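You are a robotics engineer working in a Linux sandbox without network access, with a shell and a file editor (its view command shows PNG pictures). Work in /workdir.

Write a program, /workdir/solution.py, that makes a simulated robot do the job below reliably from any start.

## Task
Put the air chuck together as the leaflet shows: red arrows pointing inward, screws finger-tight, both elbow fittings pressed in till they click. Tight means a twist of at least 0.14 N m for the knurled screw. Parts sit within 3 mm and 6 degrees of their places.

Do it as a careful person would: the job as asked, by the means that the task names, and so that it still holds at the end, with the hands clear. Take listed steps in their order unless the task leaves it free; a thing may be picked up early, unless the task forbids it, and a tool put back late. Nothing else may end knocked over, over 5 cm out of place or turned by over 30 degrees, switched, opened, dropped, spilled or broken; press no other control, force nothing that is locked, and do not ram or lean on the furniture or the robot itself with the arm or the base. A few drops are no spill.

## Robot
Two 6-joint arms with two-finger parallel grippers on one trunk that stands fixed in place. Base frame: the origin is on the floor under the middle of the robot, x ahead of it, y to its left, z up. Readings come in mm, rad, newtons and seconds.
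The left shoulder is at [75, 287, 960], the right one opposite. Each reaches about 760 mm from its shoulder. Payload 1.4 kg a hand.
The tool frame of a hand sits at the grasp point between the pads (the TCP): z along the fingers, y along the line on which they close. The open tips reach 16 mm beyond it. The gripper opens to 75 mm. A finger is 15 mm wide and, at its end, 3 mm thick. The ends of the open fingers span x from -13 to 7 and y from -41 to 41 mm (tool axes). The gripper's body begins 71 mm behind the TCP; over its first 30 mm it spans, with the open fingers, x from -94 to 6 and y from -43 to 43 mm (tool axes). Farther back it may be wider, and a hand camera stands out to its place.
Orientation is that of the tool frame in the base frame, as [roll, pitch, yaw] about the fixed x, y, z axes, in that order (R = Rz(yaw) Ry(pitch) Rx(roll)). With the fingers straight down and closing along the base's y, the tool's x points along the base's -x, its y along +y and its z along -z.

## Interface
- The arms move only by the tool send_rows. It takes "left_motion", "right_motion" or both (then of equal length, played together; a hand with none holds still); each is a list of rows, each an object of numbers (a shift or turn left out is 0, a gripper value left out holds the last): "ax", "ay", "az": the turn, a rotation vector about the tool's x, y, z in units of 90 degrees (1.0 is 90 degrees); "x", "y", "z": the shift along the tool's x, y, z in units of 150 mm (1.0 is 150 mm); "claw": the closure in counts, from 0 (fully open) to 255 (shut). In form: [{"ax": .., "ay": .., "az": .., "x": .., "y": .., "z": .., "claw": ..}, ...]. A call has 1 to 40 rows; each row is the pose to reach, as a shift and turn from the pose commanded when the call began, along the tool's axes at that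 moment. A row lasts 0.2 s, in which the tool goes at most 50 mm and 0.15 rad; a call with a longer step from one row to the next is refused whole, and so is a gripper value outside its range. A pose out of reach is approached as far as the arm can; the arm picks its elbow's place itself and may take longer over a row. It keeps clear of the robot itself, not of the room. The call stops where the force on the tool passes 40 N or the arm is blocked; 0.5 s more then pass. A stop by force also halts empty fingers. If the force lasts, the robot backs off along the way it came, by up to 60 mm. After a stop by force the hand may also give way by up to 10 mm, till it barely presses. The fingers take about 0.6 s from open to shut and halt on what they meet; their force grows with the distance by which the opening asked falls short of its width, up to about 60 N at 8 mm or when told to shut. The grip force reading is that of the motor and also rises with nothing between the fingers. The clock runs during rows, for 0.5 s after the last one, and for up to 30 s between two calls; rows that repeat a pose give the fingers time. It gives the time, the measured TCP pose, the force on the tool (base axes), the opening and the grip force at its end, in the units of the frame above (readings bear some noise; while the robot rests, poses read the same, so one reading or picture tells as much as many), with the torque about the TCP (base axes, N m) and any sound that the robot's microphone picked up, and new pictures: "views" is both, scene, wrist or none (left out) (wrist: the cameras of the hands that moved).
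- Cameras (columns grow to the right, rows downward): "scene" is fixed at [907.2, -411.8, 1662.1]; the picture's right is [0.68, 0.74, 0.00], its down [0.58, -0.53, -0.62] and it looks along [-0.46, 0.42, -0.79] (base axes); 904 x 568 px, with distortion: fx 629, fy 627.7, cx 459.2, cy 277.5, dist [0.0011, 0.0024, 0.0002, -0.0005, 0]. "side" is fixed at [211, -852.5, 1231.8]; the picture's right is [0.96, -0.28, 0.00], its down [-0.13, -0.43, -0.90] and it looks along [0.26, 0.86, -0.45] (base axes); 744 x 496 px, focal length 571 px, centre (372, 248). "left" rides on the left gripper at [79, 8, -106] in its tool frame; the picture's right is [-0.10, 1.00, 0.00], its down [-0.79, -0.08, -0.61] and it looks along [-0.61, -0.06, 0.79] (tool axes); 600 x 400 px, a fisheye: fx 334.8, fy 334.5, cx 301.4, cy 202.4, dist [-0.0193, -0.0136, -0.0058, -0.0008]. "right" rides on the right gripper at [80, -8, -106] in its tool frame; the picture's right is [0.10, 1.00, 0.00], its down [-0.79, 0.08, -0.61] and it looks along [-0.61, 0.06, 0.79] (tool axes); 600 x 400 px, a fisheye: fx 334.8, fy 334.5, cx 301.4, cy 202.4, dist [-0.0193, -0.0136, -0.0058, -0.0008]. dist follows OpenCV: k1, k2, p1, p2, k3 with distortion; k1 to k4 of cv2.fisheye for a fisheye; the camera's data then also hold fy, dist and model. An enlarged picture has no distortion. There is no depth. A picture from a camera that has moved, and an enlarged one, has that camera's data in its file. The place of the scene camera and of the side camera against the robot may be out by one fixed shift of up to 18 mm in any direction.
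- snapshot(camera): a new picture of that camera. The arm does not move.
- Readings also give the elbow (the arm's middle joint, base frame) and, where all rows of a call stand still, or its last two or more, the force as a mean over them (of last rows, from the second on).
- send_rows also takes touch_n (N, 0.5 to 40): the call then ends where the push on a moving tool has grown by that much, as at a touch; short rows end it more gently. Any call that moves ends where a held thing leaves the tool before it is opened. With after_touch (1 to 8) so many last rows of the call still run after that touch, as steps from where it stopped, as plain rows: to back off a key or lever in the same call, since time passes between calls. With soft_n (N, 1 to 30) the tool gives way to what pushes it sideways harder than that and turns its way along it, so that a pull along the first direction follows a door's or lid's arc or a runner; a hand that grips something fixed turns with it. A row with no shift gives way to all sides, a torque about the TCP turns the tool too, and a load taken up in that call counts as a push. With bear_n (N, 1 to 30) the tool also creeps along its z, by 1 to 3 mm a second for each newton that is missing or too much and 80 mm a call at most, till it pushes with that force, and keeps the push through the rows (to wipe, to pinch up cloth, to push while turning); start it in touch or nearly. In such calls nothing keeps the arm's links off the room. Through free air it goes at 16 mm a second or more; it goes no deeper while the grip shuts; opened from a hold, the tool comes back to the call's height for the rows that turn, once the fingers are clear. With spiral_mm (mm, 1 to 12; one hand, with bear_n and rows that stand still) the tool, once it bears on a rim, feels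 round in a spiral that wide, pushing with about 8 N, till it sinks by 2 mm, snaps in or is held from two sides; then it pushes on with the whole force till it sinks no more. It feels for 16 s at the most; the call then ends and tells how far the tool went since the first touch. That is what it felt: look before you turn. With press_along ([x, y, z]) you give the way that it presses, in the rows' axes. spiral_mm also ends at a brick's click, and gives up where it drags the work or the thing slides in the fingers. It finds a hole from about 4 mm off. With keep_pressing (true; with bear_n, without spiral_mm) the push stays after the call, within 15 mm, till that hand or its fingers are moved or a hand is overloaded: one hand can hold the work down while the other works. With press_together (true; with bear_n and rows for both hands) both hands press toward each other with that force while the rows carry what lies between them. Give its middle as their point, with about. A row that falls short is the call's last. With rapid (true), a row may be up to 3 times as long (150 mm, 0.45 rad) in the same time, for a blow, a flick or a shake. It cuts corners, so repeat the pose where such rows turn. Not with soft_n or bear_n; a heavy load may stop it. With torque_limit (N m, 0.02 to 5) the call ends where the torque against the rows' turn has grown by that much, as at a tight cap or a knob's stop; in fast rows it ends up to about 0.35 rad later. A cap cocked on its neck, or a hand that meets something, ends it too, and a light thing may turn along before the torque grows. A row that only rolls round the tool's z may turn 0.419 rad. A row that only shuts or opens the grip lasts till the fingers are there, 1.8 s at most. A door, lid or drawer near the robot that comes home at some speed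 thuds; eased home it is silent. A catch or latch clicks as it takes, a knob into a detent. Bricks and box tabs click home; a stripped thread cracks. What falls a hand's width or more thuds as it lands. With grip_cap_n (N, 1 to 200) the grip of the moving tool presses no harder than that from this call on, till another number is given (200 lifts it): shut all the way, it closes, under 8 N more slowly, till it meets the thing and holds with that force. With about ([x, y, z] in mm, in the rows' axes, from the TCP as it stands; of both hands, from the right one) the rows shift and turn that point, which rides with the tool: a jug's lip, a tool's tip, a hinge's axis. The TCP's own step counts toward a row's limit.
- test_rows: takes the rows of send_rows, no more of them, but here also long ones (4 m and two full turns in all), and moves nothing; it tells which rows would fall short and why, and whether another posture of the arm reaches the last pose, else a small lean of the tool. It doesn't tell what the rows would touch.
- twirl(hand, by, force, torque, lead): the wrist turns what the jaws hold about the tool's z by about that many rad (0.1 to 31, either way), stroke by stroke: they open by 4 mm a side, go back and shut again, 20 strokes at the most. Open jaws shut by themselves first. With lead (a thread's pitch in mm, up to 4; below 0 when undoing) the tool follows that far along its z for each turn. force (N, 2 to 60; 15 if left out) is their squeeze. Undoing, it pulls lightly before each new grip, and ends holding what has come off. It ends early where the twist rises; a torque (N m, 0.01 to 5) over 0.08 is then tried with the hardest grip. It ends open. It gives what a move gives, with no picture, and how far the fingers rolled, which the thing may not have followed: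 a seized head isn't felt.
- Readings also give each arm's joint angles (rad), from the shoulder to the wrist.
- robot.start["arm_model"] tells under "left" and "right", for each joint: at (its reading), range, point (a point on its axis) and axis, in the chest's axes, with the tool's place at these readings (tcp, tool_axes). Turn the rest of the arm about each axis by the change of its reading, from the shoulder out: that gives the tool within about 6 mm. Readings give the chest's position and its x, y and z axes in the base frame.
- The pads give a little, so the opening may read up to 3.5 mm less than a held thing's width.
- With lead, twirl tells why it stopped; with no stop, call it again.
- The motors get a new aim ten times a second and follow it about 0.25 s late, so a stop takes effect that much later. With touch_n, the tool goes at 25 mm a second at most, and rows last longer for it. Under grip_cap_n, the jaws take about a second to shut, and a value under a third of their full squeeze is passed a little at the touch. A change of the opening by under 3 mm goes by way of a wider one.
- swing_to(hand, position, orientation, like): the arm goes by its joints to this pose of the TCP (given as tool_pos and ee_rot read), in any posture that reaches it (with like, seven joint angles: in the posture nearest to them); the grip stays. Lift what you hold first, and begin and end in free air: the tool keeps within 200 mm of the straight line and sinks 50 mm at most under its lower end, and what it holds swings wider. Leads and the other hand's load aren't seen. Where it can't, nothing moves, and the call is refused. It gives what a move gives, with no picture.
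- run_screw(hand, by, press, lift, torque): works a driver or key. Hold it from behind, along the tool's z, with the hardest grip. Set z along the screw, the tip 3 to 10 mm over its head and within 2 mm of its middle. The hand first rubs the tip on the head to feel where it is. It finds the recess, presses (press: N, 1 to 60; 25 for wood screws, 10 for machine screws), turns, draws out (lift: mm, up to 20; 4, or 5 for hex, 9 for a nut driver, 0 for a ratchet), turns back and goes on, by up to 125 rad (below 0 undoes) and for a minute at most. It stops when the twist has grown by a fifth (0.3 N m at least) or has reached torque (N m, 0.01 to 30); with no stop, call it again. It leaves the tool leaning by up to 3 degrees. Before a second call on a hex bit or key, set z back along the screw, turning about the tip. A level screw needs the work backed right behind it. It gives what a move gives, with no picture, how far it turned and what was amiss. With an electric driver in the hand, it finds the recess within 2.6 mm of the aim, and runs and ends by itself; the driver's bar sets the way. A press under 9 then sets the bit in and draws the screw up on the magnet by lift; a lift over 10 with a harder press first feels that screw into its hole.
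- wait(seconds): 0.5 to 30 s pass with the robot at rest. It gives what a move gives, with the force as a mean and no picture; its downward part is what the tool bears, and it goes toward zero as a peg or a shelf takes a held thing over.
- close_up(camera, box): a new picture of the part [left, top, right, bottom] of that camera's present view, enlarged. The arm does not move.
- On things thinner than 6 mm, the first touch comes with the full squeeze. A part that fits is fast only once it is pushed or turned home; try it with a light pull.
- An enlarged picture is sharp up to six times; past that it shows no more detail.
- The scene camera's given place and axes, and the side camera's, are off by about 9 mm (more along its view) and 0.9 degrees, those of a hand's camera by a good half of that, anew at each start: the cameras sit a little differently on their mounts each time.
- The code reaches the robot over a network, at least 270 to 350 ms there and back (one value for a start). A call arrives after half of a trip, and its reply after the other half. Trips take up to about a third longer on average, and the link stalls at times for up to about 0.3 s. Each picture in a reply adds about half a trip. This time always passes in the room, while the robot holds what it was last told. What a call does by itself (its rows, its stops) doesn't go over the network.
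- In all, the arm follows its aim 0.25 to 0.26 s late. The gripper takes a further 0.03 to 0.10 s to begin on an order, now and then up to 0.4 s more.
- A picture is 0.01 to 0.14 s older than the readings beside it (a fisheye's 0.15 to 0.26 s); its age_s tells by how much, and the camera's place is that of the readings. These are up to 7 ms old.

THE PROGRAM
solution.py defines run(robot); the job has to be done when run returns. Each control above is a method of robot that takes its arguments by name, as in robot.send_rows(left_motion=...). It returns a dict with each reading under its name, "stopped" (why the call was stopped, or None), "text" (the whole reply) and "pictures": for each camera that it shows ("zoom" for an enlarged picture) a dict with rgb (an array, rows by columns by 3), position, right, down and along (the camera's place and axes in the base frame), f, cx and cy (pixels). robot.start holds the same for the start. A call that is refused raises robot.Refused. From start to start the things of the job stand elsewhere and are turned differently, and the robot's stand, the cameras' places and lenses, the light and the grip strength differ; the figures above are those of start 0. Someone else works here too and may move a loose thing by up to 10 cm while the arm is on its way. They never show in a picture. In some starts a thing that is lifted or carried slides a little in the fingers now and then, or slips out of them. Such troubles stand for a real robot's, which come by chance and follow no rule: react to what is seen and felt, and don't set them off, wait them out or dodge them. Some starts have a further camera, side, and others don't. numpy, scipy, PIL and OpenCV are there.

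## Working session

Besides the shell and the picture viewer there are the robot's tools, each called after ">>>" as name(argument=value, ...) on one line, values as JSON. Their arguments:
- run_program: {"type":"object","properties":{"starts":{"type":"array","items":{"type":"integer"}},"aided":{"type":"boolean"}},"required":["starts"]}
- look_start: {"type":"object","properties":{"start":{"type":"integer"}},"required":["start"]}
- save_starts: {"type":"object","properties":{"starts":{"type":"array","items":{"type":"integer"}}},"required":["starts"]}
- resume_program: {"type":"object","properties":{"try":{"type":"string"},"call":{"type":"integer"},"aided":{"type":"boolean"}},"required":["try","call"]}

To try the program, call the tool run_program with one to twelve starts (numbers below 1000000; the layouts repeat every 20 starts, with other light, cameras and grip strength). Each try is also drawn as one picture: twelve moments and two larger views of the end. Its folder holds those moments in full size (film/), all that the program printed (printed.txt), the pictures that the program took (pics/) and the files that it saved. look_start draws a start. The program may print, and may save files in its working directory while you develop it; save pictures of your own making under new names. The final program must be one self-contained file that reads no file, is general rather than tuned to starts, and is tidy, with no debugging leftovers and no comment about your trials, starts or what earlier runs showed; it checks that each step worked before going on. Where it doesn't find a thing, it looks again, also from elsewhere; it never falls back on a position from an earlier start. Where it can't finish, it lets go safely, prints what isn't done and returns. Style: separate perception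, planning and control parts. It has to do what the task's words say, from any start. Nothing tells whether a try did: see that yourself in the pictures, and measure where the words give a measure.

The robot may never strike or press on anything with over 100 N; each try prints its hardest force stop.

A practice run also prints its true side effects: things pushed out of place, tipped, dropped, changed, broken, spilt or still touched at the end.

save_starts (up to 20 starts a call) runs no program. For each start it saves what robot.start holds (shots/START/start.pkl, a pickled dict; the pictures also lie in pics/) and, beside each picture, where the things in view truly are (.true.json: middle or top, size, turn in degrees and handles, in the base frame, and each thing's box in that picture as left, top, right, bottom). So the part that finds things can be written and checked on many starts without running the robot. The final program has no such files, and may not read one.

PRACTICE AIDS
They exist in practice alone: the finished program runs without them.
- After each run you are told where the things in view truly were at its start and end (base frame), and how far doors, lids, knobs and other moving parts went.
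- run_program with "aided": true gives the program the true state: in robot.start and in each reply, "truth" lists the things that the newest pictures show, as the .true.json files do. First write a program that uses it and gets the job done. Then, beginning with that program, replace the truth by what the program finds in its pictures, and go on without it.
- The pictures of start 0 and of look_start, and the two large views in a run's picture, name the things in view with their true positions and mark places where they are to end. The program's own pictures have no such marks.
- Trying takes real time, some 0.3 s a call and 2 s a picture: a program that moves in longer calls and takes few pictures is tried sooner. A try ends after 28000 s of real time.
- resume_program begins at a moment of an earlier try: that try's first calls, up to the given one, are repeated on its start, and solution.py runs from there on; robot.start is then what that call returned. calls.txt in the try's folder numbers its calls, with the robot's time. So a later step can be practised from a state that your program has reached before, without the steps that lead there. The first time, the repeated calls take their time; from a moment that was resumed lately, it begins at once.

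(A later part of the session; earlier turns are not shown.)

```bash
cd /workdir; ls; ls src dev; wc -l src/*
```

```text
dev
final_028.py
pics
runs
shots
solution.py
src
src_023
src_028
src_029
src_pre_e2
start0
dev:
C.py
L
S.py
T
a1.py
a2.py
a3.py
a4.py
a5.py
a6.py
build.py
chuck0.py
chuckd.pkl
chuckviews.pkl
d1.py
dimfit.py
dr.py
e1.py
e10.py
e11.py
e12.py
e13.py
e14.py
e15.py
e2.py
e3.py
e4.py
e5.py
e6.py
e7.py
e8.py
e9.py
ed.py
exp.py
f1.py
f2.py
f3.py
f4.py
fr.py
fr2.py
fr3.py
g1.py
g2.py
h.py
hx.py
k1.py
k2.py
k3.py
k4.py
k5.py
kin.py
kin0.py
ld.py
lib0.py
m0.png
m1.png
mont.py
names.py
obs.pkl
p1.py
p2.py
p3.py
p4.py
parfit.py
pf.py
qz.py
qz2.py
qz3.py
r1.py
r2.py
r3.py
recal.py
rect.py
sc.py
shp.py
st.py
t.png
t1.png
t1.py
t2.png
t2.py
t3.py
t4.py
t5.py
t6.py
t7.py
tile.py
tipsd.pkl
v1.py
v2.py
v3.py
v4.py
v5.py
v6.py
v7.py
v8.py
x1.py
x10.py
x11.py
x12.py
x13.py
x2.py
x3.py
x4.py
x5.py
x6.py
x7.py
x8.py
x9.py
xa.py

src:
a_base.py
b_arm.py
c_track.py
d_shapes.py
e_kinds.py
e_plan.py
f_hand.py
g_cell.py
h_handle.py
h_screw.py
i_job.py
    88 src/a_base.py
   192 src/b_arm.py
   236 src/c_track.py
   417 src/d_shapes.py
   221 src/e_kinds.py
   222 src/e_plan.py
   303 src/f_hand.py
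   344 src/g_cell.py
   283 src/h_handle.py
    83 src/h_screw.py
   224 src/i_job.py
  2613 total
```

```bash
cd /workdir; cat src/a_base.py src/b_arm.py src/c_track.py
```

```text
import cv2
import numpy as np
from scipy.spatial.transform import Rotation

# ======================================================================================
# Geometry helpers. Lengths are in mm; a pose is a 4 x 4 matrix.
# ======================================================================================

UP = np.array([0.0, 0.0, 1.0])
DEG = np.pi / 180


def pose(p=(0, 0, 0), R=None):
    T = np.eye(4)
    T[:3, 3] = p
    if R is not None:
        T[:3, :3] = R
    return T


def rot(v):
    return cv2.Rodrigues(np.asarray(v, float))[0]


def rotvec(R):
    return Rotation.from_matrix(R[:3, :3]).as_rotvec()


def yawed(degrees):
    return rot(UP * degrees * DEG)


def flat(x, y, z, yaw=0.0):
    return pose((x, y, z), yawed(yaw))


def yaw_of(T):
    return np.arctan2(T[1, 0] - T[0, 1], T[0, 0] + T[1, 1]) / DEG


def tilt_of(T):
    return np.arccos(np.clip(T[2, 2], -1, 1)) / DEG


def wrap(degrees, period=360.0):
    return (degrees + period / 2) % period - period / 2


def inv(T):
    return pose(-T[:3, :3].T @ T[:3, 3], T[:3, :3].T)


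def apply(T, P):
    return np.asarray(P, float) @ T[:3, :3].T + T[:3, 3]


def twist(d):
    """The pose of a shift d[:3] and a turn d[3:]."""
    return pose(d[:3], rot(d[3:]))


def untwist(T):
    return np.r_[T[:3, 3], rotvec(T)]


def shifted(T, d):
    return pose(T[:3, 3] + d, T[:3, :3])


def turned(T, v, about):
    """T turned by the rotation vector v about a point, both in the base frame."""
    R = rot(v)
    return pose(about - R @ about, R) @ T


def norm(v):
    return float(np.linalg.norm(v))


def unit(v):
    return np.asarray(v, float) / max(norm(v), 1e-9)


def spread(shift, turn):
    """Information matrix of a pose with these standard deviations (mm, degrees)."""
    s = np.r_[np.broadcast_to(shift, 3), np.broadcast_to(turn, 3) * DEG]
    return np.diag(1 / s ** 2)


# ======================================================================================
# The robot's own geometry, and its calibration from pictures of the chuck body
# ======================================================================================

UPPER_ARM, FOREARM, FOREARM_BEND, WRIST_LINK = 264.0, np.hypot(60, 245), np.arctan2(60, 245), 74.0
WRIST_IN_TOOL = np.array([-44.0, 0.0, -166.3])
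FINGERTIP = np.array([3.0, 0.0, 16.0])
FINGER_CORNER = np.array([7.0, 0.0, 16.0])
# The elbow stays well bent: near the straight, the joints' friction reads as a great force on the tool.
JOINT_LOW = np.array([-2.5, -1.4, 0.57, -1.50, 0.15, -2.02])
ELBOW_RESERVE = np.array([0, 0, 0.09, 0, 0, 0])
JOINT_HIGH = np.array([2.5, 2.0, 2.90, 1.50, 2.98, 2.02])


def tool_turn(heading, tilt):
    """Fingers down, leaning by tilt so that they point toward heading; they close on the level."""
    return yawed(heading) @ rot([0, -tilt * DEG, 0]) @ np.diag([-1.0, 1.0, -1.0])


def heading_of(T):
    return np.arctan2(-T[0, 1], T[1, 1]) / DEG


class Linkage:
    """Nominal kinematics of one arm."""

    def __init__(self, side):
        g = self.sign = 1.0 if side == 'left' else -1.0
        self.points = np.array([[60, 0, 920], [80, 0, 960], [80, 0, 1224], [20, 0, 1469], [20, 0, 1543],
                                [20, 0, 1543]]) + [0, 300 * g, 0]
        self.axes = np.array([[0, 0, -g], [0, 1, 0], [0, 1, 0], [0, 1, 0], [-g, 0, 0], [0, 1, 0]])
        R = np.array([[1, 0, 0], [0, 0, -g], [0, g, 0]])
        self.tool = pose(self.points[5] - R @ WRIST_IN_TOOL, R)

    def frames(self, q):
        """The tool's pose, and a point and the axis of each joint."""
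        R, p, points, axes = np.eye(3), np.zeros(3), [], []
        for point, axis, angle in zip(self.points, self.axes, q):
            points.append(R @ point + p)
            axes.append(R @ axis)
            R = R @ rot(axis * angle)
            p = points[-1] - R @ point
        return pose(p, R) @ self.tool, np.array(points), np.array(axes)

    def forward(self, q):
        return self.frames(q)[0]

    def jacobian(self, q, at):
        _, points, axes = self.frames(q)
        return np.vstack([np.cross(axes, at - points).T, axes.T])

    def inverse(self, T):
        """Joint angles for a tool pose; the arm comes out straight if the pose is too far."""
        g, x, z = self.sign, T[:3, 0], T[:3, 2]
        wrist = apply(T, WRIST_IN_TOOL) - self.points[0] * [1, 1, 0]
        azimuth = np.arctan2(wrist[1], wrist[0])
        out, across = yawed(azimuth / DEG)[:, :2].T
        pitch = np.arctan2(z @ out, z[2]) % (2 * np.pi)
        r = wrist @ out - 20 - WRIST_LINK * np.sin(pitch)
        h = wrist[2] - 960 - WRIST_LINK * np.cos(pitch)
        bend = np.arccos(np.clip((r * r + h * h - UPPER_ARM ** 2 - FOREARM ** 2) / (2 * UPPER_ARM * FOREARM), -1, 1))
        shoulder = np.arctan2(r, h) - np.arctan2(FOREARM * np.sin(bend), UPPER_ARM + FOREARM * np.cos(bend))
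        elbow = bend + FOREARM_BEND
        m = out * np.cos(pitch) - UP * np.sin(pitch)
        return np.array([-g * azimuth, shoulder, elbow, pitch - shoulder - elbow,
                         np.arccos(np.clip(-g * z @ across, -1, 1)), np.arctan2(-g * x @ np.cross(z, m), x @ m)])

    def weight_torques(self, q):
        """Rough torques (N m) of the arm's own weight."""
        T, P, A = self.frames(q)
        centres = np.array([(P[1] + P[2]) / 2, (P[2] + P[3]) / 2, (P[3] + P[4]) / 2, P[4], apply(T, [-44, 0, -90])])
        masses = np.triu(np.tile([1.2, 1.0, 0.5, 0.4, 0.7], (6, 1)), -1)
        levers = masses @ centres - masses.sum(1, keepdims=True) * P
        return np.sum(A * np.cross(levers, -9.81e-3 * UP), axis=1)


def joint_room(q):
    """How far the nearest joint is from its limit (rad); below zero is out of reach."""
    return float(np.min(np.minimum(q - JOINT_LOW - ELBOW_RESERVE, JOINT_HIGH - q)))


def within_limits(q):
    return np.clip(q, JOINT_LOW + 0.01, JOINT_HIGH - 0.01)


class ArmModel:
    """Where the tool and the camera truly are, given what the motors read.

    The unknowns are, per joint, an offset, a sag under weight and a play, and the camera's seat.
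    """

    USUAL = np.r_[np.zeros(6), [0, 0.5, 1, 7, 7, 3], [2.4, 1.2, 0.5, 0.3, 1.6, 0.6], np.zeros(6)] * np.repeat([1e-3, 1], [18, 6])
    SCATTER = np.r_[np.full(6, 0.04), np.array([1, 1, 2, 3, 3, 3, 1.5, 1, 1, 1.5, 1.5, 1.5]) * 1e-3, 4, 4, 8, [0.008] * 3]

    def __init__(self, side, mount):
        self.linkage = Linkage(side)
        self.nominal_mount = mount
        self.values = self.USUAL.copy()

    @property
    def mount(self):
        return self.nominal_mount @ twist(self.values[18:])

    def effects(self, q, strain):
        return np.array([np.ones(6), self.linkage.weight_torques(q), -np.tanh(strain / 0.002)])

    def true_joints(self, q, strain):
        return q + np.sum(self.effects(q, strain) * self.values[:18].reshape(3, 6), axis=0)

    def tool(self, q, strain=np.zeros(6)):
        return self.linkage.forward(self.true_joints(q, strain))

    def room(self, T):
        """How far the tool pose T keeps the joints from their limits."""
        return joint_room(self.linkage.inverse(T) - self.values[:6])

    def joints(self, T, strain=np.zeros(6)):
        """The readings at which the tool truly has the pose T."""
        q = true = self.linkage.inverse(T)
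        q = q - self.values[:6]
        return q + true - self.true_joints(q, strain)

    def reach(self, T, strain=np.zeros(6)):
        """The readings that take the fingertips to their place in the pose T; the tool leans out if that is too far."""
        tip = apply(T, FINGERTIP)
        axis = unit(np.cross(tip - self.linkage.points[0], UP))
        for lean in np.r_[0:10:0.25, 10:35]:
            q = self.joints(turned(T, axis * lean * DEG, tip), strain)
            if q[2] > JOINT_LOW[2] + 0.01:
                break
        return within_limits(q)


def screws_of(points, axes):
    """Twists about the origin of turns about these lines, as columns."""
    return np.vstack([np.cross(points, axes).T, axes.T])


class Calibration:
    """Least-squares fit of both arms' models and of the chuck body's place to all sightings of it."""

    def __init__(self, models, place):
        self.models, self.sightings, self.seats = models, [], {}
        self.guess = np.r_[place, 0.0]
        self.place = self.guess.copy()

    @property
    def body(self):
        return flat(*self.place[:3], self.place[3] / DEG)

    def add(self, side, q, strain, camera_in_body, info):
        self.sightings.append((side, q, strain, camera_in_body, np.linalg.inv(info + spread(30, 10))))
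        for _ in range(4 if len(self.sightings) < 12 else 1):
            self.improve()

    def add_seat(self, side, camera_in_tool, info):
        """Takes in a sighting of the hand's own fingers."""
        covariance = np.linalg.inv(info + spread(30, 10)) + np.linalg.inv(spread(0.2, 0.7))
        self.seats[side] = camera_in_tool, np.linalg.inv(covariance)
        for _ in range(2):
            self.improve()

    def improve(self):
        sides = list(self.models)
        scatter = np.r_[ArmModel.SCATTER, ArmModel.SCATTER, 60, 60, 2, 0.2]
        off = np.concatenate([self.models[s].values - ArmModel.USUAL for s in sides] + [self.place - self.guess])
        H, pull, to_body = np.diag(scatter ** -2.0), -off / scatter ** 2, inv(self.body)
        for side, q, strain, seen, covariance in self.sightings:
            model, first = self.models[side], 24 * sides.index(side)
            T, P, A = model.linkage.frames(model.true_joints(q, strain))
            camera = to_body @ T @ model.mount
            joints = screws_of(apply(to_body, P), A @ to_body[:3, :3].T)
            J = np.zeros((6, 52))
            J[:, first:first + 18] = np.tile(joints, 3) * model.effects(q, strain).ravel()
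            J[:3, first + 18:first + 21] = camera[:3, :3]
            J[:, first + 21:first + 24] = screws_of(camera[:3, 3], camera[:3, :3].T)
            J[:3, 48:51], J[5, 51] = -to_body[:3, :3], -1
            error = untwist(seen @ inv(camera))
            W = np.linalg.inv(4 * covariance + 1e-6 * joints @ joints.T + np.linalg.inv(spread(0.2, 0.05)))
            W = W / (1 + error @ W @ error / 40) if len(self.sightings) > 10 else W
            H += J.T @ W @ J
            pull += J.T @ W @ error
        for side, (seen, W) in self.seats.items():
            mount, first = self.models[side].mount, 24 * sides.index(side) + 18
            J = np.c_[np.r_[mount[:3, :3], np.zeros((3, 3))], screws_of(mount[:3, 3], mount[:3, :3].T)]
            H[first:first + 6, first:first + 6] += J.T @ W @ J
            pull[first:first + 6] += J.T @ W @ untwist(seen @ inv(mount))
        step = np.linalg.solve(H, pull)
        for k, side in enumerate(sides):
            self.models[side].values += step[24 * k:24 * k + 24]
        self.place += step[48:]

# ======================================================================================
# Perception: fitting a shape's edges to a picture
# ======================================================================================


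class View:
    """A picture without distortion, the pose of its camera, and what may hide things in it."""

    def __init__(self, picture, camera, blockers=()):
        self.rgb = np.ascontiguousarray(picture['rgb'])
        self.f = float(picture['f'])
        self.centre = np.array([picture['cx'], picture['cy']], float) - 0.5
        self.size = np.array(self.rgb.shape[1::-1])
        self.camera = camera
        self.blockers = list(blockers)
        self.kept = {}

    def project(self, P):
        X = apply(inv(self.camera), P)
        return X[..., :2] / np.maximum(X[..., 2:], 1.0) * self.f + self.centre

    def ray(self, uv):
        xy = (np.asarray(uv, float) - self.centre) / self.f
        return np.concatenate([xy, np.ones_like(xy[..., :1])], -1) @ self.camera[:3, :3].T

    def on_level(self, uv, z):
        d = self.ray(uv)
        return self.camera[:3, 3] + d * (z - self.camera[2, 3]) / d[..., 2:]

    def contains(self, uv, margin=3):
        return np.all((uv > margin) & (uv < self.size - 1 - margin), axis=-1)

    def scale(self, point):
        """Pixels per mm at a point."""
        return self.f / norm(self.camera[:3, 3] - point)

    def slopes(self, cue, blur):
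        """Gradients of a colour cue along columns and along rows."""
        if (cue, blur) not in self.kept:
            soft = cv2.GaussianBlur(cue(self.rgb.astype(np.float32)), (0, 0), blur)
            self.kept[cue, blur] = [np.atleast_3d(cv2.Sobel(soft, cv2.CV_32F, *o) / 8) for o in ((1, 0), (0, 1))]
        return self.kept[cue, blur]

    def edge_maps(self, cue, slack):
        """For eight directions: how much of an edge there is within slack pixels."""
        if (cue, slack, 'maps') not in self.kept:
            gx, gy = self.slopes(cue, 1.4 if slack > 1 else 0.7)
            maps = []
            for k in range(8):
                c, s = np.float32(np.cos(k * np.pi / 8)), np.float32(np.sin(k * np.pi / 8))
                a, b = np.sum((gx * c + gy * s) ** 2, axis=2), np.sum((gy * c - gx * s) ** 2, axis=2)
                m = a / (a + (4 if slack > 1 else 12)) * np.exp(-b / (0.3 * a + 0.05))
                m = cv2.GaussianBlur(cv2.dilate(m, np.ones((2 * slack + 1,) * 2)), (0, 0), 0.8 * slack + 0.6)
                maps.append(np.pad((m - 0.7 * cv2.blur(m, (8 * slack + 19,) * 2))[1:-1, 1:-1], 1))
            self.kept[cue, slack, 'maps'] = np.array(maps)
        return self.kept[cue, slack, 'maps']


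def sample(image, uv):
    uv = np.asarray(uv, np.float32)
    return np.atleast_3d(cv2.remap(image, uv[..., 0], uv[..., 1], cv2.INTER_LINEAR, borderMode=cv2.BORDER_REPLICATE))


def blocked(shape, start, way):
    """Which rays run into the shape's solid."""
    hit, live, gone = np.zeros(len(start), bool), np.arange(len(start)), np.full(len(start), 0.6)
    for _ in range(14):
        ahead = gone[live, None] + np.array([0, 0.4, 0.9, 1.5]) * (1 + gone[live, None] / 15)
        d = shape.distance(*np.moveaxis(start[live, None] + way[live, None] * ahead[..., None], -1, 0))
        hit[live] = d.min(1) < -0.25
        gone[live] = ahead[:, -1] + np.maximum(d[:, -1], 0.6 + gone[live] / 20)
        live = live[~hit[live] & (gone[live] < 170)]
        if not len(live):
            break
    return hit


def unhidden(eye, P, solids):
    """Which points can be seen from the eye; solids are (shape, pose) pairs."""
    seen = np.ones(len(P), bool)
    for shape, T in solids:
        index = np.flatnonzero(seen)
        start = apply(inv(T), P[index])
        way = apply(inv(T), eye) - start
        way /= np.linalg.norm(way, axis=1, keepdims=True)
        along = -np.einsum('ij,ij->i', start - shape.middle, way)
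        closest = start - shape.middle + way * np.maximum(along, 0)[:, None]
        near = np.linalg.norm(closest, axis=1) < shape.radius
        if near.any():
            seen[index[near][blocked(shape, start[near], way[near])]] = False
    return seen


def in_sight(view, P, solids):
    seen = view.contains(view.project(P))
    seen[seen] = unhidden(view.camera[:3, 3], P[seen], solids)
    return seen


def visible_edges(view, shape, T, others=()):
    P, D, W = shape.edges(apply(inv(T), view.camera[:3, 3]))
    seen = in_sight(view, apply(T, P), [(shape, T), *view.blockers, *others])
    return P[seen], D[seen], W[seen]


def project_edges(view, T, P, D):
    """Pixels and picture normals of edge points, and how a twist of T moves them along those."""
    M = inv(view.camera) @ T
    X, tangent = apply(M, P), D @ M[:3, :3].T
    depth = np.maximum(X[:, 2:], 1.0)
    xy = X[:, :2] / depth
    t = tangent[:, :2] - xy * tangent[:, 2:]
    n = np.c_[-t[:, 1], t[:, 0]] / np.maximum(np.linalg.norm(t, axis=1, keepdims=True), 1e-6)
    g = (np.c_[n, -np.sum(n * xy, 1)] * view.f / depth) @ M[:3, :3]
    return xy * view.f + view.centre, n, np.c_[g, np.cross(P, g)]


def edge_peaks(view, cue, uv, n, reach, blur):
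    """Along each normal: the offsets of gradient peaks and their weights, from 0 to 1."""
    offsets = np.arange(-reach - 1, reach + 1.01, 0.5)
    t = np.c_[-n[:, 1], n[:, 0]]
    gx, gy = view.slopes(cue, blur)
    across = along = 0
    for side in (-1.5, 0, 1.5):
        at = (uv + t * side)[:, None] + n[:, None] * offsets[:, None]
        a, b = sample(gx, at), sample(gy, at)
        across = across + a * n[:, None, :1] + b * n[:, None, 1:]
        along = along + a * t[:, None, :1] + b * t[:, None, 1:]
    if across.shape[2] == 1:
        across = np.maximum(across, 0)
    s, c = np.linalg.norm(across, axis=2) / 5.2, np.linalg.norm(along, axis=2) / 5.2
    left, mid, right = s[:, :-2], s[:, 1:-1], s[:, 2:]
    peak = (mid > left) & (mid >= right)
    fine = 0.25 * (left - right) / np.minimum(left - 2 * mid + right, -1e-6)
    strength = mid ** 2 / (mid ** 2 + (1.6 / blur) ** 2)
    straight = np.exp(-(c[:, 1:-1] / (mid + 0.3)) ** 2 / 0.3)
    return offsets[1:-1] + np.where(peak, fine, 0), np.where(peak, strength * straight, 0)


def match(offsets, weights, moved, width):
    """Mean offset of the peaks near each edge point, and how sure that is."""
    d = offsets - moved[:, None]
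    w = weights * np.exp(-0.5 * (d / width) ** 2)
    total = w.sum(1)
    return (w * d).sum(1) / np.maximum(total, 1e-9), total / (total + 0.25)


class Fit:
    """A fitted pose, its information matrix, and which of the count of visible edge points were found.

    share is the share of all of them; least is that of those which run in the picture's worst direction.
    """

    def __init__(self, T, info, found, normals):
        self.T, self.info, self.count = T, info, len(found)
        self.share = float(found.sum() / max(self.count, 1) / 0.75)
        shares = np.linalg.solve(normals.T @ normals + 0.1 * np.eye(2), normals.T @ (normals * found[:, None]))
        self.least = float(np.linalg.eigvals(shares).real.min() / 0.75)


def fit_shape(views, shape, T0, prior, reach=2.5, others=(), start=None):
    """Refines the pose T0 (prior: its information matrix); edges may lie reach mm off."""
    views = views if isinstance(views, list) else [views]
    T = (T0 if start is None else start).copy()
    scales = [v.scale(apply(T, shape.middle)) for v in views]
    info, found, normals = np.zeros((6, 6)), [np.zeros(0)], np.zeros((0, 2))
    widths = np.geomspace(reach / 2, shape.rough, int(np.ceil(np.log(reach / 2 / shape.rough) / np.log(1.7))) + 1)
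    for stage, width_mm in enumerate(widths):
        if stage in (0, 2):
            edges = [visible_edges(v, shape, T, others) for v in views]
        terms = []
        for view, scale, (P, D, W) in zip(views, scales, edges):
            if len(P) < 6:
                continue
            width = max(width_mm * scale, 0.7)
            uv, n, J = project_edges(view, T, P, D)
            blur = 0.7 if width < 3 else 1.4
            terms.append((n, J, W, width, *edge_peaks(view, shape.cue, uv, n, int(2.5 * width + 2), blur)))
        if not terms:
            break
        d, off = np.zeros(6), untwist(inv(T0) @ T)
        for _ in range(6):
            info, pull, found = np.zeros((6, 6)), np.zeros(6), []
            for _, J, W, width, offsets, weights in terms:
                error, sure = match(offsets, weights, J @ d, width)
                w = W * sure / (1.0 + 0.5 * width) ** 2
                info += J.T @ (J * w[:, None])
                pull += J.T @ (w * error)
                found.append(sure)
            d += np.linalg.solve(info + prior, pull - prior @ (off + d))
        T = T @ twist(d)
        normals = np.vstack([term[0] for term in terms])
    return Fit(T, info, np.concatenate(found), normals)


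def score_places(view, shape, T, shifts, step, others=()):
    """How well the picture's edges agree with the shape at each shift of the pose T."""
    P, D, _ = visible_edges(view, shape, T, others)
    if len(P) < 6:
        return np.zeros(len(shifts))
    P, D = (a[np.linspace(0, len(a) - 1, min(len(a), 160)).astype(int)] for a in (P, D))
    n = project_edges(view, T, P, D)[1]
    bins = np.round(np.arctan2(n[:, 1], n[:, 0]) / np.pi * 8).astype(int) % 8
    X, S = apply(inv(view.camera) @ T, P).astype(np.float32), (shifts @ view.camera[:3, :3]).astype(np.float32)
    zoom = np.float32(view.f) / np.maximum(X[:, 2] + S[:, 2:], 1)
    u, v = (np.clip((X[:, k] + S[:, k, None]) * zoom + float(view.centre[k] + 0.5), 0, int(view.size[k]) - 1).astype(np.int32)
            for k in (0, 1))
    maps = view.edge_maps(shape.cue, int(step * view.scale(apply(T, shape.middle)) * 0.3))
    return maps.take((bins.astype(np.int32) * maps.shape[1] + v) * maps.shape[2] + u).mean(1)


def level_grid(xs, ys):
    return np.stack([*np.meshgrid(xs, ys), np.zeros((len(ys), len(xs)))], -1).reshape(-1, 3)


def distinct(scored, gap, keep, turn=7):
    """The best poses among (score, pose) pairs that differ by more than gap mm or turn degrees."""
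    best = []
    for _, T in sorted(scored, key=lambda pair: -pair[0]):
        if all(norm(T[:3, 3] - B[:3, 3]) > gap or norm(rotvec(T @ inv(B))) > turn * DEG for B in best):
            best.append(T)
            if len(best) == keep:
                break
    return best


def search_shape(view, shape, T0, span, yaws=(0,), step=2.0, others=(), keep=3, level=True):
    """The best poses among turns of T0 by yaws and shifts by up to span mm, level or else across the view."""
    side = np.arange(-span, span + step / 2, step)
    shifts, scored = level_grid(side, side) @ (np.eye(3) if level else view.camera[:3, :3].T), []
    for yaw in yaws:
        T = turned(T0, UP * yaw * DEG, apply(T0, shape.middle))
        score = score_places(view, shape, T, shifts, step, others)
        scored += [(score[i], shifted(T, shifts[i])) for i in np.argsort(-score)[:12]]
    return distinct(scored, 1.5 * step, keep)
```

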